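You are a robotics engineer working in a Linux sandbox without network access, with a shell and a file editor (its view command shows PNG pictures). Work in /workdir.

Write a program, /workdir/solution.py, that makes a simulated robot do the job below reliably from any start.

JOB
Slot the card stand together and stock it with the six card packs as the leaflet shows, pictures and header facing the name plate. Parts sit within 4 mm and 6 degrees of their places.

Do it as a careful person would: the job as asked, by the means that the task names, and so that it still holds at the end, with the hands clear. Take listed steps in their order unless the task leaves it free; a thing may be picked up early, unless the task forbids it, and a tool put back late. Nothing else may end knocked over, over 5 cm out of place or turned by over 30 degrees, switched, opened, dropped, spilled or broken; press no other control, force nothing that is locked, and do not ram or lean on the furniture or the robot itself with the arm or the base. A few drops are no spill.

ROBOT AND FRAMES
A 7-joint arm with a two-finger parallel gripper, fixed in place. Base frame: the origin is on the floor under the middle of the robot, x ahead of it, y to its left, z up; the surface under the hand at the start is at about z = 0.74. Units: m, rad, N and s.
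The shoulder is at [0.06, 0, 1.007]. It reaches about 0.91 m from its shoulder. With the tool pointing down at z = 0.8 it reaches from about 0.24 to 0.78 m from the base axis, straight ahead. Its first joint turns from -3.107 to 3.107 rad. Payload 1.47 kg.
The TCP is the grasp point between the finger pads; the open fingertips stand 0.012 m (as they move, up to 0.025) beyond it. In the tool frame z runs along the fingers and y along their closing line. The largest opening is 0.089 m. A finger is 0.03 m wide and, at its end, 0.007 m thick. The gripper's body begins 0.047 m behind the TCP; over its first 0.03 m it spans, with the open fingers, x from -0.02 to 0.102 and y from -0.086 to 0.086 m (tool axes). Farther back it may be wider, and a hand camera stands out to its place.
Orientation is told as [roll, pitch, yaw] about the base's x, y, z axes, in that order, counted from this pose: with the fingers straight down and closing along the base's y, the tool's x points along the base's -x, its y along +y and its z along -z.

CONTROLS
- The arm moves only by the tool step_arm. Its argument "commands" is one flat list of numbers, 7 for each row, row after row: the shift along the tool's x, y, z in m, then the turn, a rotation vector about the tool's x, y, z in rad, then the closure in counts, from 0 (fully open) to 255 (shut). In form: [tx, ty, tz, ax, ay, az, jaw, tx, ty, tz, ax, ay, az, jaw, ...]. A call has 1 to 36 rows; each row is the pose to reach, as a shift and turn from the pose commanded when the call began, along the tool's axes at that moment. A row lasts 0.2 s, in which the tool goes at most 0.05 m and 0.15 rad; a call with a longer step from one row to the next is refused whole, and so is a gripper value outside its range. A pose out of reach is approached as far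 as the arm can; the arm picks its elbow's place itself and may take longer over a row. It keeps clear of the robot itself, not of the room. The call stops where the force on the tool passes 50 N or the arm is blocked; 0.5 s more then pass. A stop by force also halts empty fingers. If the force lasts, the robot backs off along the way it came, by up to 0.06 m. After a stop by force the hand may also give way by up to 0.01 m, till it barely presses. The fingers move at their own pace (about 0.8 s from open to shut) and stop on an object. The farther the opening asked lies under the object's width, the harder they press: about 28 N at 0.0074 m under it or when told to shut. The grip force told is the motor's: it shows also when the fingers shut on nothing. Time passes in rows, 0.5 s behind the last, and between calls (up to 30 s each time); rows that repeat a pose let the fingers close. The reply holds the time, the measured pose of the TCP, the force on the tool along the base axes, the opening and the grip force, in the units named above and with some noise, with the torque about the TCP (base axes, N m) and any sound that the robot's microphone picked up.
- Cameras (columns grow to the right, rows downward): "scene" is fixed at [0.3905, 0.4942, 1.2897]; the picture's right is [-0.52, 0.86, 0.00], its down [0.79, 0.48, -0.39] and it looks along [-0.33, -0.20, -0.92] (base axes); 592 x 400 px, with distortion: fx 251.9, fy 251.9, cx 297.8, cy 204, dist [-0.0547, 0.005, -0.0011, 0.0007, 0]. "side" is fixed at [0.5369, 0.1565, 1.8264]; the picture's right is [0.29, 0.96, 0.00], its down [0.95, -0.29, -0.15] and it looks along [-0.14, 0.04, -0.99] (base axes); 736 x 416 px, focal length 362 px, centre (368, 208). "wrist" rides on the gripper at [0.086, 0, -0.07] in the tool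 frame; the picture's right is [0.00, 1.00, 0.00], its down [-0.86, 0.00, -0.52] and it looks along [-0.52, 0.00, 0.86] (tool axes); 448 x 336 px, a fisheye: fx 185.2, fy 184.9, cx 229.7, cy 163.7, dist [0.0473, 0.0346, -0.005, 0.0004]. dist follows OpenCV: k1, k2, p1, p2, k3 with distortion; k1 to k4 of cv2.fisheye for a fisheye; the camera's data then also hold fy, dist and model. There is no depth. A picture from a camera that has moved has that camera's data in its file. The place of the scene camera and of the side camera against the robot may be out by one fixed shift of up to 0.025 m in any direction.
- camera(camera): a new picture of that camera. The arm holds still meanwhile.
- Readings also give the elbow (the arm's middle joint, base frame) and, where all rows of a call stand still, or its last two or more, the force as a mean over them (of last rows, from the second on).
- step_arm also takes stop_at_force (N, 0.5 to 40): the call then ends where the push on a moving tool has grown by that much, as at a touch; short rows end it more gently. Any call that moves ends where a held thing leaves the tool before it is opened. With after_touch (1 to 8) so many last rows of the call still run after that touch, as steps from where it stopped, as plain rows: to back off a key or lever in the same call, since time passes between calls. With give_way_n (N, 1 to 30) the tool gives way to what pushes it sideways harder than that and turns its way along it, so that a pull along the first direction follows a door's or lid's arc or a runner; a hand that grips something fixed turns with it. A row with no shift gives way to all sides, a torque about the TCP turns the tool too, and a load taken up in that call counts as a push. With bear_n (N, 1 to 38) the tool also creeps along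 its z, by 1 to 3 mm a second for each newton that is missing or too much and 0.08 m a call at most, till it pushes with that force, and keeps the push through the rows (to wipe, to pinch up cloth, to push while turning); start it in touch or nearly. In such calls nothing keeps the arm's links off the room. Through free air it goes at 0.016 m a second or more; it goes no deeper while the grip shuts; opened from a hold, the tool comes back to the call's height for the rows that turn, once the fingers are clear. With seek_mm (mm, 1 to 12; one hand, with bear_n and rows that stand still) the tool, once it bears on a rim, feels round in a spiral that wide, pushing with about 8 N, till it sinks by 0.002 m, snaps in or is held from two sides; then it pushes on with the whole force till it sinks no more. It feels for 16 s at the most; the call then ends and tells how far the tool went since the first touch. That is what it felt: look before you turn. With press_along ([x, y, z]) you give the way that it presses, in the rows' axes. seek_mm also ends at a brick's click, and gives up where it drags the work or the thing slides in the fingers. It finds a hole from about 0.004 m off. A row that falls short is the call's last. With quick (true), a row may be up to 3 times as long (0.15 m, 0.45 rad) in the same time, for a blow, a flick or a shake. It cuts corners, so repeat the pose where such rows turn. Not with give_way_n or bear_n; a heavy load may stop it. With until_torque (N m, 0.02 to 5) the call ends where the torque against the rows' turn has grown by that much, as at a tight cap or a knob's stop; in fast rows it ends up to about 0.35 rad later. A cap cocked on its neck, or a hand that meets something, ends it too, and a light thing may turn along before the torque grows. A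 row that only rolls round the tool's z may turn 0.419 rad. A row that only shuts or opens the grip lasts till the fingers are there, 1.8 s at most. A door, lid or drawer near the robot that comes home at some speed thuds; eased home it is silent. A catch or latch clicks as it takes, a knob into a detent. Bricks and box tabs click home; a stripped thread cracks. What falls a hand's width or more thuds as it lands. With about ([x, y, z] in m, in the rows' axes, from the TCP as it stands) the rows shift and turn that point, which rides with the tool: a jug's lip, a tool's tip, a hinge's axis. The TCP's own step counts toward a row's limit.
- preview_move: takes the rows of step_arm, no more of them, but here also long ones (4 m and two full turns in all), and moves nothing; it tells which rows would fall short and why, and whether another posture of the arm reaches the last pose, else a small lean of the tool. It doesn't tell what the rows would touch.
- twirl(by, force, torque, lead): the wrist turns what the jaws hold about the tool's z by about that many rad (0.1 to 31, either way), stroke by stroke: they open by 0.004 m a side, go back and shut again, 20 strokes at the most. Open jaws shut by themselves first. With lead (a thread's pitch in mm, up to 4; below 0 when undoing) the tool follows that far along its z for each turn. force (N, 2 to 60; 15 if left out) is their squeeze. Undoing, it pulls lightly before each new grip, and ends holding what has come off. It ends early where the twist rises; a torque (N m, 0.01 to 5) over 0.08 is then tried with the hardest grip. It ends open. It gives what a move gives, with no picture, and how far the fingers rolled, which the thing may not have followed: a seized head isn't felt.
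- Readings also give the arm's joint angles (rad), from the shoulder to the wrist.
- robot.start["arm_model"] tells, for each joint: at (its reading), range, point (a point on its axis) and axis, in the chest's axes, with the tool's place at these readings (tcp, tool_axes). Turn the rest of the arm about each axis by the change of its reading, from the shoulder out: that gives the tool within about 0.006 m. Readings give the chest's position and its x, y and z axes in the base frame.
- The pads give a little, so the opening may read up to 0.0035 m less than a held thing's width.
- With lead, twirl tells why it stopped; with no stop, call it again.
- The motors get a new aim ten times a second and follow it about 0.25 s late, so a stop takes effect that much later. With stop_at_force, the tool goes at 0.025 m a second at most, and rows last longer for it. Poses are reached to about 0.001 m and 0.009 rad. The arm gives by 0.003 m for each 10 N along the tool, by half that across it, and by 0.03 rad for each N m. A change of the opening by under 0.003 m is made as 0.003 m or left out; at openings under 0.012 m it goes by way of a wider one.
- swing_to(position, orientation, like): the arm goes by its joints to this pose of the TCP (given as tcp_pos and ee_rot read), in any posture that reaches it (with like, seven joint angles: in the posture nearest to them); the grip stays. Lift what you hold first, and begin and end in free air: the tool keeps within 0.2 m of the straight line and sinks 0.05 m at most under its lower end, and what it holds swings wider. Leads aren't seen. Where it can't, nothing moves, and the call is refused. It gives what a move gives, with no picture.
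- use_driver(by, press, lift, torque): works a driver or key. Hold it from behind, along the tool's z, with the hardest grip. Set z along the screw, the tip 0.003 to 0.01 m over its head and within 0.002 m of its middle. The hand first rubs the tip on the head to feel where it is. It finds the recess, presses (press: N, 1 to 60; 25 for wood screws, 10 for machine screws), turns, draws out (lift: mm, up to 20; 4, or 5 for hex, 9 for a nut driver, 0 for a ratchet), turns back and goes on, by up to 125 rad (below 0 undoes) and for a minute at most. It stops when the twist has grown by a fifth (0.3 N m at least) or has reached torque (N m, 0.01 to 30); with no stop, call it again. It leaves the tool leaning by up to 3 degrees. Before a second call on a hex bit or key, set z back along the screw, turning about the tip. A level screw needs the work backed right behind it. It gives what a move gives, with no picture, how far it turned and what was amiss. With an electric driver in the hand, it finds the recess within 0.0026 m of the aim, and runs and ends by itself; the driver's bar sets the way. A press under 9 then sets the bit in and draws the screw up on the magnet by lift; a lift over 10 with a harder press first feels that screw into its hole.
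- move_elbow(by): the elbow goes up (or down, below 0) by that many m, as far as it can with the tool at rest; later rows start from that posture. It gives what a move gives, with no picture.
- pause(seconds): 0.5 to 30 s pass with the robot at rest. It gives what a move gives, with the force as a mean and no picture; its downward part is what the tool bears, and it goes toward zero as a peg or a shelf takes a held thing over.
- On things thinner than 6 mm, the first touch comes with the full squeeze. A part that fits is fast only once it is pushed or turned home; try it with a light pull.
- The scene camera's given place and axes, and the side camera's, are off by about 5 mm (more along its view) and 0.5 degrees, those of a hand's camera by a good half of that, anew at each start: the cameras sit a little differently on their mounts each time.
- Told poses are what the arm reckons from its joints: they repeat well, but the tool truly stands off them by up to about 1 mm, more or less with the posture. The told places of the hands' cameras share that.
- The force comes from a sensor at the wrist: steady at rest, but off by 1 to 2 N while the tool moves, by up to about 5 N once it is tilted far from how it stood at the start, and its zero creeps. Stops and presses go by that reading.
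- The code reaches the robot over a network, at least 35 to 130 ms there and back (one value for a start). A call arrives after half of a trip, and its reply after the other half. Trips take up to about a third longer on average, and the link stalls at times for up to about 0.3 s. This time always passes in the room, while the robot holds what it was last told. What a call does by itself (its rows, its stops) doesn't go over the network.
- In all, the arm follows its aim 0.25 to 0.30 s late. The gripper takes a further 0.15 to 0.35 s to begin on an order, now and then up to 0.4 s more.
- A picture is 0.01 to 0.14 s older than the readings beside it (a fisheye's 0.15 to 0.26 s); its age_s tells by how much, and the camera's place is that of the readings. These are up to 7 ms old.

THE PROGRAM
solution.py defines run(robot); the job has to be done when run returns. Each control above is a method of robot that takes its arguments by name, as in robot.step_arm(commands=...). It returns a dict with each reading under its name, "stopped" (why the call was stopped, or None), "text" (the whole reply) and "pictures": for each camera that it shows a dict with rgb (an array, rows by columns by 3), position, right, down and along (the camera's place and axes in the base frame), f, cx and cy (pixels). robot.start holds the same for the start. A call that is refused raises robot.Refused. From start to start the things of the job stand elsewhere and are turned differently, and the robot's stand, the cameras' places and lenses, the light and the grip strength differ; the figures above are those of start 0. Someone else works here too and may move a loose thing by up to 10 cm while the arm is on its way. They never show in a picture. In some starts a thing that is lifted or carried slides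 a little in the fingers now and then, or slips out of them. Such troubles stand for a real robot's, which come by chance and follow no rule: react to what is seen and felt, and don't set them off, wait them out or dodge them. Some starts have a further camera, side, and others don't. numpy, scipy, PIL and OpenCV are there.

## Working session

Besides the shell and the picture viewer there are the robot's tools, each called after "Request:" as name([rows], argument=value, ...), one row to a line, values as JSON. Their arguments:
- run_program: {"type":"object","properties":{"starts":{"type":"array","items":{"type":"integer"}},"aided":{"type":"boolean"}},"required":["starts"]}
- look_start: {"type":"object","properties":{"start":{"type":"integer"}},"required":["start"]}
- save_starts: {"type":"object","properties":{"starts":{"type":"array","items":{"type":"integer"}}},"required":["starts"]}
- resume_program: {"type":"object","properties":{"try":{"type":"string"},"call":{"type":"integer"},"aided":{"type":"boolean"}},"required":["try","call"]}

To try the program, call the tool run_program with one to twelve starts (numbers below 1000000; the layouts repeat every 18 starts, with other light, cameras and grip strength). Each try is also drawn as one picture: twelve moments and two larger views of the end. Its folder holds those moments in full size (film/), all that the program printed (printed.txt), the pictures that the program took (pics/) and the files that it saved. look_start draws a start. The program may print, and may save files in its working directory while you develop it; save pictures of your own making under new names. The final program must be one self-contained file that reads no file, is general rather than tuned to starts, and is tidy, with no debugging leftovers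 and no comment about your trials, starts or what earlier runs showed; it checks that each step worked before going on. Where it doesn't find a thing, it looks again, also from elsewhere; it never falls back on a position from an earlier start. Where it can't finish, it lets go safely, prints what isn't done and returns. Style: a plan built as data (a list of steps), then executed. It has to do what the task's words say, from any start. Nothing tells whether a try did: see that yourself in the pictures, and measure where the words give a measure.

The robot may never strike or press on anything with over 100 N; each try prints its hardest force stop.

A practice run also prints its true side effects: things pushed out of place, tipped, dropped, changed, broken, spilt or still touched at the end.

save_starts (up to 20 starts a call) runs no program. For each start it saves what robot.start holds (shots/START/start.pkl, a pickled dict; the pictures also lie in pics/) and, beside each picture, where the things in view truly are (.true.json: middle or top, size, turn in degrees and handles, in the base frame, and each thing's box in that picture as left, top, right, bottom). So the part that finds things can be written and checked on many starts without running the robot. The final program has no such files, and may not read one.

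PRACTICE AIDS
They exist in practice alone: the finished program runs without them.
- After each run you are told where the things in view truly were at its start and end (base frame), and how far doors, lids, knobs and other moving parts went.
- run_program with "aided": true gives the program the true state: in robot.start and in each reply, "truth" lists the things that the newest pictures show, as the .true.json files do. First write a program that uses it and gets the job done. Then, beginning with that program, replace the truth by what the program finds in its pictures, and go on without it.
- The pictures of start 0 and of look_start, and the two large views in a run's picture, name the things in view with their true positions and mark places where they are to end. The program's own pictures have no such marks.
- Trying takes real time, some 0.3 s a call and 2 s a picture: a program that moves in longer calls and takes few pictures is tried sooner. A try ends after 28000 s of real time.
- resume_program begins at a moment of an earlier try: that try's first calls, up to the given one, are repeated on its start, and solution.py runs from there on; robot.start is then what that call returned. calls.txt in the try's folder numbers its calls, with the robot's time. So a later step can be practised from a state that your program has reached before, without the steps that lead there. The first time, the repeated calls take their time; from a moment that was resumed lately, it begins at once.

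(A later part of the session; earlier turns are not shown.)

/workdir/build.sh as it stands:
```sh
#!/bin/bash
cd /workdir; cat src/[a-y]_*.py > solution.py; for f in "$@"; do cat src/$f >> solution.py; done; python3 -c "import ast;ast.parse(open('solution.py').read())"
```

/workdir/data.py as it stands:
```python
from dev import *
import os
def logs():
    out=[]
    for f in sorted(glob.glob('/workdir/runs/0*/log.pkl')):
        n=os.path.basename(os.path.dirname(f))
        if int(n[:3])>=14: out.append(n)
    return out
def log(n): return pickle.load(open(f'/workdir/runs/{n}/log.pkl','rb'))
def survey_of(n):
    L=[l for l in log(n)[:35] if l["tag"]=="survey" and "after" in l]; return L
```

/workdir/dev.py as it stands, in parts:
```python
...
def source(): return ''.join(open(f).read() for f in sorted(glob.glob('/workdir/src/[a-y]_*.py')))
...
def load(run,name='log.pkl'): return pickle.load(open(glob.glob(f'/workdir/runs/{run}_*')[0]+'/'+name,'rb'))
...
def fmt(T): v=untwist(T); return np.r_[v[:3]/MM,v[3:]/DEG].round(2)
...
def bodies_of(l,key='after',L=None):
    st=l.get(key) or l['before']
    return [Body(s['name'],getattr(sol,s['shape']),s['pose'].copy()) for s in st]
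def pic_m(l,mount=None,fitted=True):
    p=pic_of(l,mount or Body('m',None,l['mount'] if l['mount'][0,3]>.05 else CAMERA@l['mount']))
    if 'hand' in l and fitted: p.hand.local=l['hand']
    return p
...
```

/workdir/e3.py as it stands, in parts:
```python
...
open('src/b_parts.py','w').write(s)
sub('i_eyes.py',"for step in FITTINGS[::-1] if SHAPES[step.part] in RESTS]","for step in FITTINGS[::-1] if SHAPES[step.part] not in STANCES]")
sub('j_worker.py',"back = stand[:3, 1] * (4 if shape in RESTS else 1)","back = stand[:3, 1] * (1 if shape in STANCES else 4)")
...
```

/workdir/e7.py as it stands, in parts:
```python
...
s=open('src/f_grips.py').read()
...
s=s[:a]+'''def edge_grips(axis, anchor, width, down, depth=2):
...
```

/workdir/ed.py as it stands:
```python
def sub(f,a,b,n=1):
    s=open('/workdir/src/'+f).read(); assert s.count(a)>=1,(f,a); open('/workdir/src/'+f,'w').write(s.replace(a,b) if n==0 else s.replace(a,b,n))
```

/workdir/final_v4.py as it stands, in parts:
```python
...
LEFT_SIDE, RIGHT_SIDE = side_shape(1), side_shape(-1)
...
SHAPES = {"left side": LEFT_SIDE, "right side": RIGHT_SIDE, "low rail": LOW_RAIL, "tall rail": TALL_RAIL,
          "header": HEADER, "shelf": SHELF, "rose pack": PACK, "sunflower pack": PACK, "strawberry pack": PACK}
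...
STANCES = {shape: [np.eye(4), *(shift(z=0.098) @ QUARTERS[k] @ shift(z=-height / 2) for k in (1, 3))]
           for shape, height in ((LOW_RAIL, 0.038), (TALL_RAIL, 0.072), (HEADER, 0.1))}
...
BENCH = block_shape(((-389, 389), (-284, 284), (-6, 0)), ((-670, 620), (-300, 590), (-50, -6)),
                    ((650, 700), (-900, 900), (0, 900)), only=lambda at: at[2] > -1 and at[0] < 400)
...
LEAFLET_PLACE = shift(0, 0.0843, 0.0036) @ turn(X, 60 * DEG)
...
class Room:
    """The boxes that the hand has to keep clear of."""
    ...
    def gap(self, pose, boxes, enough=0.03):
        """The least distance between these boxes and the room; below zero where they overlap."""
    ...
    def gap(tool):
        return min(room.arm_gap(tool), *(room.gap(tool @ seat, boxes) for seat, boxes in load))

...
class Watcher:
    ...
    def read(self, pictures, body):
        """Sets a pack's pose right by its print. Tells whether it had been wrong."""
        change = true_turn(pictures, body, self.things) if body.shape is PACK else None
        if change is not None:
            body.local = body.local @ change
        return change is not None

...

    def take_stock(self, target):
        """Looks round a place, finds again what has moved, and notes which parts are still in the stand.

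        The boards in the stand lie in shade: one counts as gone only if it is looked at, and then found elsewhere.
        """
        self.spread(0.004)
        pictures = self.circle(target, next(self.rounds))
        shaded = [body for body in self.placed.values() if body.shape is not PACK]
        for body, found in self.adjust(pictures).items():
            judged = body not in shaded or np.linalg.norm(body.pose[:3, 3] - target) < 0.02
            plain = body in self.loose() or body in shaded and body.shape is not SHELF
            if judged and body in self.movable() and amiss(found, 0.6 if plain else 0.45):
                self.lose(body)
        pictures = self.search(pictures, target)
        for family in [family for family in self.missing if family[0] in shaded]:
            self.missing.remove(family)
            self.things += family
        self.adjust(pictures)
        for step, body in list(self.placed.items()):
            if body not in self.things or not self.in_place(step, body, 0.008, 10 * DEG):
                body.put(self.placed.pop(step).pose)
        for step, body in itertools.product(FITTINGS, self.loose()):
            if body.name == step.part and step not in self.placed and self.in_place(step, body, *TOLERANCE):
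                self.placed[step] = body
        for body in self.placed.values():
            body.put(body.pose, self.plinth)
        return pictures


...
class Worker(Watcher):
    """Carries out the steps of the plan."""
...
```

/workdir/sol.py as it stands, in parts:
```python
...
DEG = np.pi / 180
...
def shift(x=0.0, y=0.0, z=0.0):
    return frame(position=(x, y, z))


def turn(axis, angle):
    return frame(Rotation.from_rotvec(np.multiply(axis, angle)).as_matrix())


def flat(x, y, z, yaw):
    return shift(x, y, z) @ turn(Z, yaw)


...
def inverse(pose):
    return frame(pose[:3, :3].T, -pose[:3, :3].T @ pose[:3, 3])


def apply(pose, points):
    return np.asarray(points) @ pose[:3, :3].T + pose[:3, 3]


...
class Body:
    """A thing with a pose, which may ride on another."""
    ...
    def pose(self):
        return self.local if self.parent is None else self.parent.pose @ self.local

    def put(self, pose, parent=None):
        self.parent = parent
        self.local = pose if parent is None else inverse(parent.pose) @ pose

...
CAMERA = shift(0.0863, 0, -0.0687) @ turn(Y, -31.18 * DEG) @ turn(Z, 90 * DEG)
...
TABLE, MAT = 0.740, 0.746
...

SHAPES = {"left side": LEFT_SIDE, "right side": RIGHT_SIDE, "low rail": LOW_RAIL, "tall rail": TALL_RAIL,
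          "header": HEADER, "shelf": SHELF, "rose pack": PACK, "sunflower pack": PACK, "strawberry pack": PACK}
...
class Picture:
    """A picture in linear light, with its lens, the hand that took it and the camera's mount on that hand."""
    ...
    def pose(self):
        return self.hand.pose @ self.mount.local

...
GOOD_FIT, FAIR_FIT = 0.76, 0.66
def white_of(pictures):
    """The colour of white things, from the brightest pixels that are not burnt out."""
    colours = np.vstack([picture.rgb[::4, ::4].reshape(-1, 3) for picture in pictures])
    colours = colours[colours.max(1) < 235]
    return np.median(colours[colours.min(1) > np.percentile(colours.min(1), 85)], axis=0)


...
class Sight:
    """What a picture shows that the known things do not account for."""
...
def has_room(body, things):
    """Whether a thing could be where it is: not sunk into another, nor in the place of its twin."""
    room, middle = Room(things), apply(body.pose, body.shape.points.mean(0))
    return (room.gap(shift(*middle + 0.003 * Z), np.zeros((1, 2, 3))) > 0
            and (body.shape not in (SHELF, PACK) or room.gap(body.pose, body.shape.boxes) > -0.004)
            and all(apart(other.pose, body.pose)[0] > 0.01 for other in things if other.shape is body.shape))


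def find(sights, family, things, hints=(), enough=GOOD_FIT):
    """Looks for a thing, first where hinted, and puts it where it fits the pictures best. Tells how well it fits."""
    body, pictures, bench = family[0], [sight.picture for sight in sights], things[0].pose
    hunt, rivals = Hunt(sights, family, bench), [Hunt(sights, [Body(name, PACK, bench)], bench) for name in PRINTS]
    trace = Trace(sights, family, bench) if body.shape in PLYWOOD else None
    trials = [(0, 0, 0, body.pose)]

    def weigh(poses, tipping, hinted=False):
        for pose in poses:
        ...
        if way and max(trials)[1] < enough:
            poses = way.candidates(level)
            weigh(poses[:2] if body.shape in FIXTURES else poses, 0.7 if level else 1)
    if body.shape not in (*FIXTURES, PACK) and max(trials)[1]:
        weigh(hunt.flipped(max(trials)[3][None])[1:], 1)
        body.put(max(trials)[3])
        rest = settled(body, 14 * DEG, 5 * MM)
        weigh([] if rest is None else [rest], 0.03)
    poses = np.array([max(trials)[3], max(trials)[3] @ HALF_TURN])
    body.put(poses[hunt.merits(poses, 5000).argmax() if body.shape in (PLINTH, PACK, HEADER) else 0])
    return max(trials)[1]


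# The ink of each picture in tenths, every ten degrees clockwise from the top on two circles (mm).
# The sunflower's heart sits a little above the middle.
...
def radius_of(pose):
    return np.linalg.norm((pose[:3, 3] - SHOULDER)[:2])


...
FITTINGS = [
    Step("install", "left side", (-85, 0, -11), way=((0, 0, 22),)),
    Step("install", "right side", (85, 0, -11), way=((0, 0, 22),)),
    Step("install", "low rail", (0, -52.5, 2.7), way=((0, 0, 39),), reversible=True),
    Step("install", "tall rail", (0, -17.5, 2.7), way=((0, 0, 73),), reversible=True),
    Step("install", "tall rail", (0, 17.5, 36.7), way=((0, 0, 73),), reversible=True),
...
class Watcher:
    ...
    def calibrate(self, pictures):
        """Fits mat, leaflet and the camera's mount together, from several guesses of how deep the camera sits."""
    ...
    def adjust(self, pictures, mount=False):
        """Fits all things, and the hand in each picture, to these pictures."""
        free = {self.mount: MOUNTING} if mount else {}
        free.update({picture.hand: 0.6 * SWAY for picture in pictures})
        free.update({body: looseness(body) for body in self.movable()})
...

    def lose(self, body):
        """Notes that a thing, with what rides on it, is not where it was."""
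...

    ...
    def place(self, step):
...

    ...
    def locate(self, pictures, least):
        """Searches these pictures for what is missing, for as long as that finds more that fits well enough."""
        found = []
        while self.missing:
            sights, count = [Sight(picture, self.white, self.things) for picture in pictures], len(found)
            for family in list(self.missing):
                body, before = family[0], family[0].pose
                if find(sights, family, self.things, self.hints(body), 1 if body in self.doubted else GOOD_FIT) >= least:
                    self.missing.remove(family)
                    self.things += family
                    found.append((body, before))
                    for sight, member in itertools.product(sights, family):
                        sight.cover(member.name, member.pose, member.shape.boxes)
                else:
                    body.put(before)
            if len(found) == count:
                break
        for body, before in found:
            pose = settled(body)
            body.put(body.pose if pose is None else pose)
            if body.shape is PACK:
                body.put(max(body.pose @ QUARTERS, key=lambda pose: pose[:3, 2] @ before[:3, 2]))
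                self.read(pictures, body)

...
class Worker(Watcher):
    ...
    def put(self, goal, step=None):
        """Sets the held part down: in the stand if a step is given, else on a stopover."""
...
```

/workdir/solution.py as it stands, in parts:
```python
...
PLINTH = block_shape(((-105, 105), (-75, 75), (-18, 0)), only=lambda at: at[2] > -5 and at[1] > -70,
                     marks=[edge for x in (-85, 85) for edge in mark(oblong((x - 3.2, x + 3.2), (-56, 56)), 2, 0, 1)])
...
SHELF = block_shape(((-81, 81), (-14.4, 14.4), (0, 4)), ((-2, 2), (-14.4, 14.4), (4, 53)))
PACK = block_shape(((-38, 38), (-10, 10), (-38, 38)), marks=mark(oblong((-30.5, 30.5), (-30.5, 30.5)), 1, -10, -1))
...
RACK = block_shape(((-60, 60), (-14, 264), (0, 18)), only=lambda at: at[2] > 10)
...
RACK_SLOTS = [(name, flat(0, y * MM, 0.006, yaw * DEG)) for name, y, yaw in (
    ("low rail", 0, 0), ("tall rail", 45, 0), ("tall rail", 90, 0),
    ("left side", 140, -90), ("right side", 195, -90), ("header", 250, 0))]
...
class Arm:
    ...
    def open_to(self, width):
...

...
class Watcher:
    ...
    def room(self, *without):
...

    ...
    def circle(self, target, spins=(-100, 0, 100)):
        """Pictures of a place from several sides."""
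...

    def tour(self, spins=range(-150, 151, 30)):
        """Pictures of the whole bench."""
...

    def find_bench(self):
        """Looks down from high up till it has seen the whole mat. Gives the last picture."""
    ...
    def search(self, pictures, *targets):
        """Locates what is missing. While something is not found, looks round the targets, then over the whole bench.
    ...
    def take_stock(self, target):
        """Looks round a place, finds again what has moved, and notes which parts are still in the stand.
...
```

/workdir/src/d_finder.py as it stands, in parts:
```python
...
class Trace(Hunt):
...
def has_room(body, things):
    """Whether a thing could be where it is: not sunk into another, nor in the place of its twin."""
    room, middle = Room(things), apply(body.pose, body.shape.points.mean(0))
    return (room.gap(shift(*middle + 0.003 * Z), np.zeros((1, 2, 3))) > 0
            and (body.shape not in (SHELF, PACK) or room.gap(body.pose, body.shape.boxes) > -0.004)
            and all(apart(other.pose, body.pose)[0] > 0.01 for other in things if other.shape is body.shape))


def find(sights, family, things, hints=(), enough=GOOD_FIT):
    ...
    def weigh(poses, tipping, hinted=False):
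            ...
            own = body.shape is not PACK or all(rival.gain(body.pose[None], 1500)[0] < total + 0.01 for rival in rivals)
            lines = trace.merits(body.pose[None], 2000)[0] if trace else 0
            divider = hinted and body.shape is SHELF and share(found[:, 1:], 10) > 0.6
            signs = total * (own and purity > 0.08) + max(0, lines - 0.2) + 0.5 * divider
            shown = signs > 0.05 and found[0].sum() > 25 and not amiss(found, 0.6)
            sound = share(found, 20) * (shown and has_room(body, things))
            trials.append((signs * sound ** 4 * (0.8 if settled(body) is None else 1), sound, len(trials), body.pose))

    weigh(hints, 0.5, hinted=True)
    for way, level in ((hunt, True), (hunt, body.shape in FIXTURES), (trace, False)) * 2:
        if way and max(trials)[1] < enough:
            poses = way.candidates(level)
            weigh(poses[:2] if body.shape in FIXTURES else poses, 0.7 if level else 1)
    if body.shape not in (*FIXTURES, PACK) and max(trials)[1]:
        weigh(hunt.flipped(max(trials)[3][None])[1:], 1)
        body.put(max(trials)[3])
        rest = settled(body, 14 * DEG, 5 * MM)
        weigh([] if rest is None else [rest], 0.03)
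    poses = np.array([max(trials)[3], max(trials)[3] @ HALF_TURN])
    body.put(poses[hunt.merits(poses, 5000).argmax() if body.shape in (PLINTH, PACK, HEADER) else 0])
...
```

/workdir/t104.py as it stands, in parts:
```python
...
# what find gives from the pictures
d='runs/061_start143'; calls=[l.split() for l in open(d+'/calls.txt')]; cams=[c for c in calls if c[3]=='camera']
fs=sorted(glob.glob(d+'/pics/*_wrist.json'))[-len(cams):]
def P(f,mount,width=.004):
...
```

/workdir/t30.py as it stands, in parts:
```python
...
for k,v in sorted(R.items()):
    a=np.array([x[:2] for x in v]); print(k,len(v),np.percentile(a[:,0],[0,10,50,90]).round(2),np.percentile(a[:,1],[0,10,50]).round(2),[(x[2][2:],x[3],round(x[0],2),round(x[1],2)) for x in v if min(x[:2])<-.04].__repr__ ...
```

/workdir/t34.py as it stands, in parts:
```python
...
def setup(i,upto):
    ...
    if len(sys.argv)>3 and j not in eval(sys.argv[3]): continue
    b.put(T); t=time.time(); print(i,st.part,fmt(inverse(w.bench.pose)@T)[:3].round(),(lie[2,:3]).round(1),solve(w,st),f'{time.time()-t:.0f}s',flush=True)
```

```bash
cd /workdir && python3 - <<'E'
from ed import sub
sub('i_eyes.py','''                if find(sights, family, self.things, self.hints(body), 1 if body in self.doubted else GOOD_FIT) >= least:
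''','''                enough = 1 if body in self.doubted else GOOD_FIT
                if find(sights, family, self.things, self.hints(body), enough) >= least:
''')
E
cat > t105.py <<'E'
from t34 import *
import sol
d='runs/061_start143'; calls=[l.split() for l in open(d+'/calls.txt')]; cams=[c for c in calls if c[3]=='camera']
fs=sorted(glob.glob(d+'/pics/*_wrist.json'))[-len(cams):]
def P(f,mount,width=.004):
    j=json.load(open(f)); j['rgb']=cv2.imread(f[:-4]+'png')[...,::-1]; return Picture(j,mount,width)
w=setup(143%18,0); w.mount=Body('camera',None,CAMERA); w.missing=[]
S=[P(f,w.mount) for f in fs[1:11]]; w.white=white_of(S)
T=w.things; w.things=T[:2]; w.calibrate(S[:7]); w.things=T
for _ in range(2): w.adjust(S,mount=True)
print(fmt(inverse(CAMERA)@w.mount.local))
for st in FITTINGS[:2]:
    b=[b for b in w.things if b.name==st.part][0]; b.put(w.place(st),w.plinth); w.placed[st]=b
b=[b for b in w.things if b.name=='low rail'][0]; H=w.hints(b); w.lose(b)
far=max((x for x in w.things if x.name=='shelf'),key=lambda x:radius_of(x.pose)); far.put(flat(.51,.557,MAT,77*DEG))
TRUE=w.plinth.pose@shift(0,-.056,.032)@turn(X,33*DEG)@shift(z=-.019)
A=[P(f,w.mount) for c,f in zip(cams,fs) if int(c[0])>=107]
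for k in (0,3,6): w.adjust(A[k:k+3]); w.adjust(A[k:k+3])
pickle.dump((w.things,w.white,w.plinth,b,H,TRUE,A[:9]),open('s143.pkl','wb')) if 0 else None
src=source(); i=src.index('def find('); j=src.index('# The ink of'); exec(src[i:j].replace('    poses = np.array([max(trials)[3]','    globals()["TR"] = trials\n    poses = np.array([max(trials)[3]'),sol.__dict__)
def rel(T): return np.r_[apply(inverse(w.plinth.pose)@T,.019*Z)*1000, np.degrees(np.arccos(abs(T[2,2])))].round()
for k in (0,3,6):
    sights=[Sight(p,w.white,w.things) for p in A[k:k+3]]
    for hints,enough in ((H,GOOD_FIT),(H,1),([TRUE],0)):
        t=time.time(); r=sol.find(sights,[b],w.things,hints,enough); print(k,enough,round(r,2),rel(b.pose),f'{time.time()-t:.0f}s', [(round(m,2),round(s,2),n,*rel(p)[1:].tolist()) for m,s,n,p in sorted(sol.TR,key=lambda x:-x[0])[:4]])
E
python3 t105.py 2>&1 | sed 's/np.float64//g'; sed -n 150,215p src/d_finder.py
```

```text
{'l': 982, 'r': 982, 'low': 910, 'tall': 958, 'head': 838, 'shelf': 1766, 'pack': 2224}
[-0.11  0.48 -4.33 -0.09  0.21  0.17]
0 0.76 0.78 [ -0. -62.  11.  62.] 2s [((0.09), (0.78), 17, -62.0, 11.0, 62.0), ((0.08), (0.76), 18, -62.0, 11.0, 62.0), ((0.08), (0.77), 16, -62.0, 11.0, 62.0), ((0.08), (0.77), 14, -62.0, 11.0, 62.0)]
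0 1 0.88 [ -0. -56.  33.  33.] 7s [((0.37), (0.88), 40, -56.0, 33.0, 33.0), ((0.36), (0.87), 19, -56.0, 33.0, 33.0), ((0.3), (0.85), 34, -56.0, 33.0, 33.0), ((0.3), (0.84), 41, -56.0, 33.0, 33.0)]
0 0 0.87 [ -0. -56.  33.  33.] 1s [((0.36), (0.87), 2, -56.0, 33.0, 33.0), ((0.36), (0.87), 1, -56.0, 33.0, 33.0), ((0.3), (0.84), 3, -56.0, 33.0, 33.0), ((0.29), (0.84), 4, -56.0, 33.0, 33.0)]
3 0.76 0.88 [ -0. -55.  32.  33.] 4s [((0.44), (0.88), 22, -55.0, 32.0, 33.0), ((0.43), (0.88), 16, -55.0, 32.0, 33.0), ((0.35), (0.84), 23, -55.0, 32.0, 33.0), ((0.34), (0.84), 24, -55.0, 32.0, 33.0)]
3 1 0.88 [ -1. -55.  32.  33.] 7s [((0.45), (0.88), 34, -55.0, 32.0, 33.0), ((0.44), (0.88), 40, -55.0, 32.0, 33.0), ((0.43), (0.88), 16, -55.0, 32.0, 33.0), ((0.35), (0.84), 42, -55.0, 32.0, 33.0)]
3 0 0.87 [ -0. -55.  32.  33.] 0s [((0.43), (0.87), 2, -55.0, 32.0, 33.0), ((0.43), (0.87), 1, -55.0, 32.0, 33.0), ((0.36), (0.85), 4, -55.0, 32.0, 33.0), ((0.35), (0.84), 3, -55.0, 32.0, 33.0)]
6 0.76 0.79 [ -1. -59.   8.  86.] 2s [((0.16), (0.79), 10, -59.0, 8.0, 86.0), ((0.15), (0.76), 11, -60.0, 8.0, 87.0), ((0.13), (0.75), 17, -59.0, 9.0, 89.0), ((0.13), (0.76), 18, -59.0, 8.0, 86.0)]
6 1 0.91 [ -0. -55.  33.  33.] 7s [((0.51), (0.91), 38, -55.0, 33.0, 33.0), ((0.5), (0.91), 16, -55.0, 33.0, 33.0), ((0.5), (0.91), 17, -55.0, 33.0, 33.0), ((0.38), (0.86), 37, -55.0, 33.0, 33.0)]
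6 0 0.91 [ -0. -55.  33.  33.] 0s [((0.5), (0.91), 1, -55.0, 33.0, 33.0), ((0.49), (0.9), 2, -55.0, 33.0, 33.0), ((0.38), (0.86), 4, -55.0, 33.0, 33.0), ((0.37), (0.85), 3, -55.0, 33.0, 33.0)]
        across = np.dstack([np.cos(angle), np.sin(angle)])
        ridge = strength >= np.maximum(*(sample(strength, picture.grid() + way * across) for way in (1, -1)))
        faces = self.faces.reshape(size)
        telling = (faces > 0) & (cv2.morphologyEx(faces, cv2.MORPH_GRADIENT, np.ones((3, 3))) == 0)
        strong = strength > 0.03 + 2 * np.median(strength[telling])
        edges = telling & ridge & strong & (self.hues[0].reshape(size) < 0.7)
        rays = (self.rays @ picture.pose[:3, :3]).reshape(*size, 3)
        along = np.gradient(rays, axis=0) * across[..., :1] - np.gradient(rays, axis=1) * across[..., 1:]
        distance, nearest = distance_transform_edt(~edges, return_indices=True)
        return telling.ravel(), distance.ravel(), unit(np.cross(rays, along))[tuple(nearest)].reshape(-1, 3)


class Hunt:
    """The search for one thing, with what rides on it, in what the pictures leave unexplained."""

    def __init__(self, sights, family, bench):
        self.sights, self.shape, self.bench = sights, family[0].shape, bench
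        self.points, self.normals, self.hues = skin(family)
        self.middle = (self.points.min(0) + self.points.max(0)) / 2
        self.random = np.random.default_rng(len(sights))
        self.level, self.tried = True, []

    def gain(self, poses, count):
        """How much of the pictures the thing explains in each pose, and what part that is of all that would show."""
        total, most = np.zeros((2, len(poses)))
        for sight in self.sights:
            seen = inverse(sight.picture.pose) @ poses
            turned = seen[:, :3, :3].transpose(0, 2, 1)
            local = self.points[:count] @ turned + seen[:, None, :3, 3]
            index, distance, shows = sight.lookup(local)
            gain, telling = sight.gains(index, self.hues[:count])
            weight = shows * (-dot(local, self.normals[:count] @ turned) / distance).clip(0)
            total, most = total + (weight * gain).mean(1), most + (weight * telling).mean(1)
        return total, total / (most + 0.1)

    def merits(self, poses, count):
        total, purity = self.gain(poses, count)
        return total * np.abs(purity) ** 1.5

    def grounded(self, poses):
        floor = MAT - (poses[..., 2, :3] @ self.points[:300].T).min(-1)
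        poses[..., 2, 3] = floor if self.level else np.maximum(floor - 0.007, poses[..., 2, 3])
        return poses

    def seeds(self, count):
        """Random poses through the places that show the thing's hue from all sides."""
        space = apply(self.bench, SPACE[SPACE[:, 2] < 0.1] if self.level else SPACE)
        votes = np.zeros(len(space))
        for sight in self.sights:
            index, _, shows = sight.lookup(apply(inverse(sight.picture.pose), space))
            gain, _ = sight.gains(index, np.bincount(self.hues).argmax())
            votes += shows * np.where(gain < 0, 2 * gain, gain)
        chances = (votes - 0.25 * votes.max()).clip(1e-9)
        poses = np.tile(np.eye(4), (count, 1, 1))
        if self.level:
            yaws = Rotation.from_rotvec(np.outer(self.random.uniform(0, 2 * np.pi, count), Z)).as_matrix()
            poses[:, :3, :3] = yaws @ self.random.choice(LIES[self.shape], count)[:, :3, :3]
        else:
            poses[:, :3, :3] = Rotation.from_quat(self.random.normal(size=(count, 4))).as_matrix()
        through = np.einsum("nij,nj->ni", poses[:, :3, :3], self.random.choice(self.points, count))
        poses[:, :3, 3] = self.random.choice(space, count, p=chances / chances.sum()) - through
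        return self.grounded(poses)

    def climb(self, poses, sizes, count):
        """Improves each pose by random moves of these sizes."""
        freedom, tries = ((1, 1, 0, 0, 0, 18), 16) if self.level else ((1, 1, 1, 18, 18, 18), 32)
```

```bash
cd /workdir && python3 - <<'E'
from ed import sub
sub('d_finder.py','''    weigh(hints, 0.5, hinted=True)
''','''    weigh(hints, 0.5, hinted=True)
    if body.shape in STANCES and max(trials)[1] < enough:
        enough = 1  # Part of a fallen panel's outline can fit well in a wrong pose.
''')
E
cat > t106.py <<'E'
# replays find (old and new) on all logged take_stock episodes with a missing wooden part
from data import *
import time, collections
old=open('final_v4.py').read(); i=old.index('def find('); j=old.index('# The ink of'); exec(old[i:j].replace('def find(','def find_old('),sol.__dict__)
FULL=collections.Counter([s.part for s in FITTINGS]); part=int(sys.argv[1]); kinds=sys.argv[2].split(',')
for c,n in enumerate(logs()):
    if int(n[:3])<23 or c%2!=part: continue
    L=log(n); white=L[-1]['white']; last=-99
    for i in range(len(L)-2):
        if not all(l['tag']=='take_stock' and 'hand' in l for l in L[i:i+3]) or i and L[i-1]['tag']=='take_stock': continue
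        B=bodies_of(L[i],'before'); gone=FULL-collections.Counter(b.name for b in B)
        if len(gone)!=1 or not any(k in list(gone)[0] for k in kinds): continue
        name=list(gone)[0]; P=[pic_m(l) for l in L[i:i+3]]
        w=Worker.__new__(Worker); w.rack,w.plinth=(next(b for b in B if b.name==k) for k in('rack','plinth'))
        prev=[s for l in L[:i] for s in l['before'] if s['name']==name and not s['held'] and not any(np.allclose(s['pose'],b.pose,atol=.004) for b in B)]
        if not prev: continue
        key='side' if 'side' in name else name
        T=[t for l in L[i:i+3] for t in l['truth'] or [] if key in t['name']]
        sh=SHAPES[name]; mid=lambda b:((b.shape.boxes[:,0]-b.shape.boxes[:,1]).min(0)+(b.shape.boxes[:,0]+b.shape.boxes[:,1]).max(0))/2
        T=[t for t in T if all(np.linalg.norm(apply(b.pose,mid(b))-t['centre'])>.008 for b in B if key in b.name)]
        out=[]
        for f in (sol.find_old,find):
            b=Body(name,sh,prev[-1]['pose']); t0=time.time(); r=f([Sight(p,white,B) for p in P],[b],B,w.hints(b))
            e=min([np.linalg.norm(apply(b.pose,mid(b))-t['centre']) for t in T] or [9])*1000
            out.append(f"{r:.2f} {e:4.0f}mm {time.time()-t0:2.0f}s"+(' BAD' if r>=GOOD_FIT and e>5 else '    '))
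        print(n,i,name,'|'.join(out),T and T[0]['tilt'],flush=True)
E
(OMP_NUM_THREADS=1 timeout 570 python3 t106.py 0 side,rail,header > o1.txt 2>&1 &) ; sleep 3; OMP_NUM_THREADS=1 timeout 565 python3 t106.py 1 side,rail,header > o2.txt 2>&1; sleep 5; cat o1.txt o2.txt | sort
```

```text
                                               ~~~~^^^^^^^^^^^^^^^^^^^^^^^^^^^
                              ^^^^^^^^^^^^^^^
                    ~^^^^
    L=log(n); white=L[-1]['white']; last=-99
    w=Worker.__new__(Worker); w.rack,w.plinth=(next(b for b in B if b.name==k) for k in('rack','plinth'))
    w=Worker.__new__(Worker); w.rack,w.plinth=(next(b for b in B if b.name==k) for k in('rack','plinth'))
  File "/workdir/t106.py", line 14, in <genexpr>
  File "/workdir/t106.py", line 14, in <module>
  File "/workdir/t106.py", line 8, in <module>
023_start36 13 left side 0.93    1mm  3s    |0.93    1mm  8s     0
023_start36 23 right side 0.90    1mm  2s    |0.90    1mm  8s     0
023_start41 13 left side 0.86    2mm  4s    |0.86    2mm  8s     53
023_start41 18 left side 0.85    1mm  1s    |0.85    1mm  1s     58
023_start41 25 left side 0.00  225mm  7s    |0.00  225mm  6s     4
023_start41 38 right side 0.93    1mm  3s    |0.93    1mm  8s     90
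023_start41 43 right side 0.92    1mm  1s    |0.92    1mm  1s     90
023_start41 48 right side 0.92    1mm  1s    |0.92    1mm  1s     90
023_start41 53 right side 0.93    2mm  1s    |0.93    2mm  1s     90
023_start47 13 left side 0.88    1mm  3s    |0.88    1mm  8s     14
023_start47 22 right side 0.84    1mm  2s    |0.84    1mm  8s     0
023_start48 13 left side 0.92    1mm  2s    |0.92    1mm  9s     90
023_start48 17 left side 0.92    1mm  1s    |0.92    1mm  1s     90
023_start48 21 left side 0.93    1mm  1s    |0.93    1mm  1s     90
023_start48 26 left side 0.92    1mm  1s    |0.92    1mm  1s     87
023_start49 13 left side 0.91    1mm  3s    |0.91    1mm  8s     99
023_start49 26 right side 0.87    1mm  1s    |0.87    1mm  1s     0
023_start51 13 left side 0.92    1mm  3s    |0.92    1mm  8s     38
023_start51 22 right side 0.84    1mm  5s    |0.84    1mm  9s     90
024_start43 21 low rail 0.92    1mm  2s    |0.92    1mm  7s     90
025_start60 25 low rail 0.89    1mm  1s    |0.89    1mm  1s     0
025_start60 35 tall rail 0.82    2mm  2s    |0.82    2mm  2s     0
049_start123 1 right side 0.55  168mm  8s    |0.55  168mm  8s     25
049_start123 13 right side 0.93    2mm  5s    |0.93    2mm  8s     84
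049_start123 17 right side 0.91    1mm  5s    |0.92    1mm  7s     95
049_start123 32 low rail 0.67  395mm  6s    |0.67  395mm  7s     90
IndexError: list index out of range
RuntimeError: generator raised StopIteration
StopIteration
The above exception was the direct cause of the following exception:
Traceback (most recent call last):
Traceback (most recent call last):
Traceback (most recent call last):
```

```bash
cd /workdir && python3 - <<'E'
s=open('t106.py').read()
s=s.replace("L=log(n); white=L[-1]['white']; last=-99","L=log(n)\n    if not L or int(n[:3])<int(sys.argv[3]): continue\n    white=L[-1]['white']")
s=s.replace("        name=list(gone)[0];","        if not {'rack','plinth'}<={b.name for b in B}: continue\n        name=list(gone)[0];")
open('t106.py','w').write(s)
E
(OMP_NUM_THREADS=1 timeout 570 python3 t106.py 0 side,rail,header 26 > o1.txt 2>&1 &) ; sleep 3; OMP_NUM_THREADS=1 timeout 565 python3 t106.py 1 side,rail,header 26 > o2.txt 2>&1; sleep 5; pgrep -f t106; cat o1.txt o2.txt | sort
```

```text
041_start89 25 low rail 0.89    1mm  1s    |0.89    1mm  1s     0
041_start91 26 tall rail 0.88    1mm  1s    |0.88    1mm  1s     0
049_start123 1 right side 0.55  168mm  8s    |0.55  168mm  7s     25
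049_start123 110 right side 0.90    1mm  3s    |0.90    1mm  8s     90
049_start123 120 header 0.92    1mm  1s    |0.92    1mm  1s     5
049_start123 13 right side 0.93    2mm  4s    |0.93    2mm  7s     84
049_start123 133 low rail 0.57  240mm  7s    |0.57  240mm  7s     90
049_start123 17 right side 0.91    1mm  4s    |0.92    1mm  7s     95
049_start123 32 low rail 0.67  395mm  6s    |0.67  395mm  6s     90
050_start123 1 right side 0.57  170mm  7s    |0.57  170mm  8s     25
050_start123 10 right side 0.90    2mm  4s    |0.00  139mm  7s     90
051_start123 1 right side 0.58  171mm  8s    |0.58  171mm  8s     25
051_start123 10 right side 0.65  158mm  7s    |0.65  158mm  7s     90
051_start123 36 low rail 0.91    1mm  1s    |0.91    1mm  1s     0
051_start123 41 low rail 0.91    2mm  2s    |0.91    2mm  7s     94
052_start94 17 left side 0.81    1mm  4s    |0.81    1mm  8s     103
052_start94 26 left side 0.83    1mm  1s    |0.83    1mm  1s     90
052_start94 36 right side 0.87    1mm  1s    |0.87    1mm  1s     0
052_start95 13 left side 0.92    1mm  3s    |0.92    1mm  8s     90
052_start95 31 right side 0.65  766mm  6s    |0.65  766mm  6s     120
052_start96 13 left side 0.89    1mm  3s    |0.89    1mm  8s     55
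052_start96 23 right side 0.88    2mm  4s    |0.88    2mm  8s     7
052_start97 17 left side 0.60    8mm  7s    |0.60    8mm  7s     0
052_start97 26 right side 0.93    1mm  3s    |0.93    1mm  7s     65
056_start136 1 low rail 0.92    2mm  4s    |0.92    2mm  7s     90
056_start136 14 low rail 0.84    2mm  1s    |0.84    2mm  1s     90
057_start55 25 low rail 0.91    1mm  2s    |0.91    1mm  8s     0
057_start55 37 tall rail 0.93    1mm  4s    |0.93    1mm  8s     41
057_start55 41 tall rail 0.87    6mm  1s BAD|0.87    6mm  1s BAD 4
057_start55 45 tall rail 0.83    1mm  4s    |0.83    1mm  8s     41
057_start55 75 tall rail 0.94    1mm  2s    |0.94    1mm  8s     90
057_start56 21 low rail 0.91    1mm  1s    |0.91    1mm  1s     0
057_start56 26 low rail 0.92    1mm  1s    |0.92    1mm  1s     0
057_start56 31 low rail 0.92    1mm  1s    |0.92    1mm  1s     0
057_start56 40 tall rail 0.91    1mm  1s    |0.91    1mm  1s     0
057_start56 45 tall rail 0.93    1mm  1s    |0.93    1mm  1s     0
057_start56 54 tall rail 0.90    1mm  1s    |0.90    1mm  1s     0
057_start57 21 low rail 0.91    1mm  1s    |0.91    1mm  1s     0
057_start57 30 tall rail 0.89    2mm  2s    |0.90    2mm  8s     11
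057_start57 39 tall rail 0.91    2mm  4s    |0.91    2mm  9s     0
057_start59 21 low rail 0.87    1mm  1s    |0.87    1mm  1s     0
057_start59 26 low rail 0.83    1mm  3s    |0.83    1mm  7s     0
057_start59 35 tall rail 0.89    2mm  3s    |0.89    2mm  8s     7
057_start59 40 tall rail 0.77    8mm  3s BAD|0.93    1mm  7s     90
057_start59 45 tall rail 0.93    2mm  3s    |0.93    2mm  7s     97
057_start59 58 tall rail 0.94    2mm  4s    |0.94    2mm  7s     92
057_start60 32 low rail 0.85    3mm  2s    |0.85    3mm  8s     6
057_start60 37 low rail 0.82    2mm  1s    |0.82    2mm  1s     7
057_start60 42 low rail 0.86    2mm  1s    |0.86    2mm  1s     7
057_start60 51 tall rail 0.94    3mm  2s    |0.94    3mm  7s     87
057_start60 67 tall rail 0.92    2mm  1s    |0.92    2mm  1s     0
057_start63 25 low rail 0.92    1mm  3s    |0.92    1mm  6s     76
057_start63 61 tall rail 0.88    1mm  1s    |0.88    1mm  1s     0
057_start63 66 tall rail 0.94    0mm  2s    |0.94    0mm  8s     90
057_start65 21 low rail 0.87    0mm  1s    |0.87    0mm  1s     0
057_start65 30 tall rail 0.89    1mm  1s    |0.89    1mm  1s     0
057_start65 35 tall rail 0.90    1mm  1s    |0.90    1mm  1s     0
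057_start66 28 low rail 0.85    1mm  1s    |0.85    1mm  1s     0
057_start66 37 tall rail 0.84    1mm  1s    |0.84    1mm  1s     0
057_start66 42 tall rail 0.91    2mm  2s    |0.91    2mm  9s     0
058_start55 23 tall rail 0.94    1mm  1s    |0.94    1mm  1s     90
058_start55 38 tall rail 0.54   71mm  7s    |0.54   71mm  7s     0
059_start55 1 tall rail 0.89    1mm  1s    |0.89    1mm  1s     90
060_start59 29 tall rail 0.90    1mm  1s    |0.90    1mm  1s     0
```

```bash
cd /workdir && cat > t107.py <<'E'
from data import *
old=open('final_v4.py').read(); i=old.index('def find('); j=old.index('# The ink of'); exec(old[i:j].replace('def find(','def find_old('),sol.__dict__)
src=source(); i=src.index('def find('); j=src.index('# The ink of'); exec(src[i:j].replace('    poses = np.array([max(trials)[3]','    globals()["TR"] = trials\n    poses = np.array([max(trials)[3]'),sol.__dict__)
L=log('050_start123'); i=10; B=bodies_of(L[i],'before'); P=[pic_m(l) for l in L[i:i+3]]; white=L[-1]['white']
for f in (sol.find_old,sol.find):
    b=Body('right side',RIGHT_SIDE,np.eye(4)); r=f([Sight(p,white,B) for p in P],[b],B); m=apply(b.pose,b.shape.points.mean(0)); print(r,fmt(b.pose),m,has_room(b,B))
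    print([(o.name,round(Room([o]).gap(shift(*m+.003*Z),np.zeros((1,2,3))),4)) for o in B[:8]])
print([t for t in L[i+1]['truth'] if 'side' in t['name']]); print(BENCH.boxes, LEAFLET_PLACE)
E
python3 t107.py
```

```text
0.8970588235294118 [ 336.17  433.63  774.64 -106.87  -24.71 -103.08] [0.393 0.459 0.773] False
[('bench', 0.03), ('leaflet', 0.03), ('rack', np.float64(0.0121)), ('low rail', 0.03), ('tall rail', 0.03), ('tall rail', 0.03), ('left side', 0.03), ('header', np.float64(-0.0008))]
0.0 [ 351.85  329.96  809.27   61.98 -101.58 -101.14] [0.303 0.369 0.813] True
[('bench', 0.03), ('leaflet', 0.03), ('rack', 0.03), ('low rail', 0.03), ('tall rail', 0.03), ('tall rail', 0.03), ('left side', 0.03), ('header', 0.03)]
[{'name': 'stepped side', 'centre': [0.385, 0.076, 0.825], 'size': [0.012, 0.13, 0.144], 'yaw': 45.0, 'tilt': 0, 'foot_top_z': [0.752, 0.897]}, {'name': 'stepped side', 'centre': [0.397, 0.474, 0.771], 'size': [0.012, 0.13, 0.144], 'yaw': -57.0, 'tilt': 90, 'foot_top_z': [0.756, 0.786]}]
[[[ 0.     0.    -0.003]
  [ 0.389  0.284  0.003]]

 [[-0.025  0.145 -0.028]
  [ 0.645  0.445  0.022]]

 [[ 0.675  0.     0.45 ]
  [ 0.025  0.9    0.45 ]]] [[ 1.     0.     0.     0.   ]
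 [ 0.     0.5   -0.866  0.084]
 [ 0.     0.866  0.5    0.004]
 [ 0.     0.     0.     1.   ]]
```

```bash
cd /workdir && python3 - <<'E'
from ed import sub
sub('d_finder.py','''    room, middle = Room(things), apply(body.pose, body.shape.points.mean(0))
    return (room.gap(shift(*middle + 0.003 * Z), np.zeros((1, 2, 3))) > 0
''','''    room, middle = Room(things), np.array([[body.shape.points.mean(0), 0 * Z]])
    return (room.gap(body.pose, middle) > -0.003
''')
E
python3 t107.py | grep -v "^\[\|^ " ; sleep 1; python3 t105.py 2>&1 | sed 's/np.float64//g' | cut -c1-100; ./build.sh z_dev.py; cat > src/z_resume.py <<'E'

# dev only: state of 061_start143 at call 106, from the truth
Resumed = Worker
class Worker(Resumed):
    def survey(self):
        self.arm.open_to(0.004)
        pictures = [self.find_bench(), *self.tour()]
        self.white = white_of(pictures); self.calibrate(pictures)
        self.rack, self.plinth = Body("rack", RACK, flat(.3, .249, MAT, -43 * DEG)), Body("plinth", PLINTH, flat(.555, .123, .764, 143 * DEG))
        panels = [Body(name, SHAPES[name], slot, self.rack) for name, slot in RACK_SLOTS]
        self.things += [self.rack, *panels, self.plinth]
        for st in FITTINGS[:2]:
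            b = next(b for b in panels if b.name == st.part); b.put(self.place(st), self.plinth); self.placed[st] = b
        low = panels[0]; self.things.remove(low); low.put(low.pose)
        pictures += self.circle(self.plinth.pose[:3, 3]); self.adjust(pictures, mount=True); self.adjust(pictures, mount=True)
        self.missing = [[Body(step.part, SHAPES[step.part], np.eye(4))] for step in FITTINGS[::-1] if SHAPES[step.part] in (SHELF, PACK)]
        self.adjust(self.search(pictures), mount=True)
        self.missing.append([low]); self.rounds = itertools.cycle(((-100, 0, 100), (-70, 30, 130), (-130, -30, 70))); self.take_stock(self.place(FITTINGS[2])[:3, 3])
    def gather(self): pass
E
./build.sh z_dev.py z_resume.py
```

```text
0.8970588235294118 [ 336.17  433.63  774.64 -106.87  -24.71 -103.08] [0.393 0.459 0.773] True
0.8970588235294118 [ 336.17  433.63  774.64 -106.87  -24.71 -103.08] [0.393 0.459 0.773] True


{'l': 982, 'r': 982, 'low': 910, 'tall': 958, 'head': 838, 'shelf': 1766, 'pack': 2224}
[-0.11  0.48 -4.33 -0.09  0.21  0.17]
0 0.76 0.88 [ -0. -56.  33.  33.] 7s [((0.37), (0.88), 40, -56.0, 33.0, 33.0), ((0.36), (0.87), 19, 
0 1 0.88 [ -0. -56.  33.  33.] 7s [((0.37), (0.88), 40, -56.0, 33.0, 33.0), ((0.36), (0.87), 19, -56
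0 0 0.87 [ -0. -56.  33.  33.] 0s [((0.36), (0.87), 2, -56.0, 33.0, 33.0), ((0.36), (0.87), 1, -56.0
3 0.76 0.88 [ -1. -55.  32.  33.] 7s [((0.45), (0.88), 34, -55.0, 32.0, 33.0), ((0.44), (0.88), 40, 
3 1 0.88 [ -1. -55.  32.  33.] 7s [((0.45), (0.88), 34, -55.0, 32.0, 33.0), ((0.44), (0.88), 40, -55
3 0 0.87 [ -0. -55.  32.  33.] 0s [((0.43), (0.87), 2, -55.0, 32.0, 33.0), ((0.43), (0.87), 1, -55.0
6 0.76 0.91 [ -0. -55.  33.  33.] 7s [((0.51), (0.91), 38, -55.0, 33.0, 33.0), ((0.5), (0.91), 16, -
6 1 0.91 [ -0. -55.  33.  33.] 7s [((0.51), (0.91), 38, -55.0, 33.0, 33.0), ((0.5), (0.91), 16, -55.
6 0 0.91 [ -0. -55.  33.  33.] 0s [((0.5), (0.91), 1, -55.0, 33.0, 33.0), ((0.49), (0.9), 2, -55.0, 
```

Request:
resume_program(try="061_start143", call=106, aided=true)

```text
start 143: the program ran to its end; ended at 835 s after 328 calls; force stops 0; side effects: none; picture: runs/063_start143/film.png
truly, at the start (base frame, m): stand plinth middle [0.554, 0.123, 0.755], turned 143.0 degrees; stepped side middle [0.393, 0.348, 0.824], turned -133.0 degrees; stepped side middle [0.436, 0.393, 0.824], turned -133.0 degrees; low rail middle [0.3, 0.249, 0.771], turned -43.0 degrees; tall rail middle [0.331, 0.282, 0.788], turned -43.0 degrees; tall rail middle [0.361, 0.315, 0.788], turned -43.0 degrees; header panel middle [0.471, 0.431, 0.814], turned -43.0 degrees; divided shelf middle [0.801, 0.051, 0.772], turned -43.0 degrees; strawberry card pack middle [0.684, -0.015, 0.784], turned -128.0 degrees; strawberry card pack middle [0.79, -0.157, 0.784], turned -145.0 degrees; divided shelf middle [0.926, 0.04, 0.772], turned 116.0 degrees; sunflower card pack middle [0.766, -0.02, 0.784], turned -12.0 degrees; sunflower card pack middle [0.62, -0.053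, 0.784], turned -47.0 degrees; divided shelf middle [0.634, 0.251, 0.772], turned 133.0 degrees; rose card pack middle [0.762, -0.117, 0.784], turned -137.0 degrees; rose card pack middle [0.68, -0.111, 0.784], turned 30.0 degrees
truly, at the end (base frame, m): stand plinth middle [0.555, 0.123, 0.755], turned 143.0 degrees; stepped side middle [0.619, 0.074, 0.825], turned 143.0 degrees; stepped side middle [0.49, 0.172, 0.825], turned 143.0 degrees; low rail middle [0.586, 0.165, 0.786], turned -37.0 degrees; tall rail middle [0.565, 0.136, 0.803], turned -37.0 degrees; tall rail middle [0.544, 0.109, 0.837], turned -37.0 degrees; header panel middle [0.523, 0.081, 0.897], turned 143.0 degrees; divided shelf middle [0.576, 0.15, 0.796], turned 142.0 degrees; strawberry card pack middle [0.541, 0.177, 0.813], turned 143.0 degrees; strawberry card pack middle [0.61, 0.124, 0.813], turned 143.0 degrees; divided shelf middle [0.533, 0.095, 0.864], turned -37.0 degrees; sunflower card pack middle [0.52, 0.149, 0.847], turned 143.0 degrees; sunflower card pack middle [0.59, 0.098, 0.847], turned 143.0 degrees; divided shelf middle [0.554, 0.123, 0.83], turned 143.0 degrees; rose card pack middle [0.567, 0.069, 0.881], turned 143.0 degrees; rose card pack middle [0.5, 0.121, 0.881], turned 143.0 degrees
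The stand is built and stocked.
review header redo []; review shelf redo []; t579 #54 TROUBLE the part slipped out of the fingers rose pack z0.936; lose rose pack; centred strawberry pack; centred strawberry pack | worst 1.7
```

```bash
cd /workdir; ./build.sh z_dev.py; rm -rf src_bak_ctx12; cp -r src src_bak_ctx12
```

```text
(no output)
```

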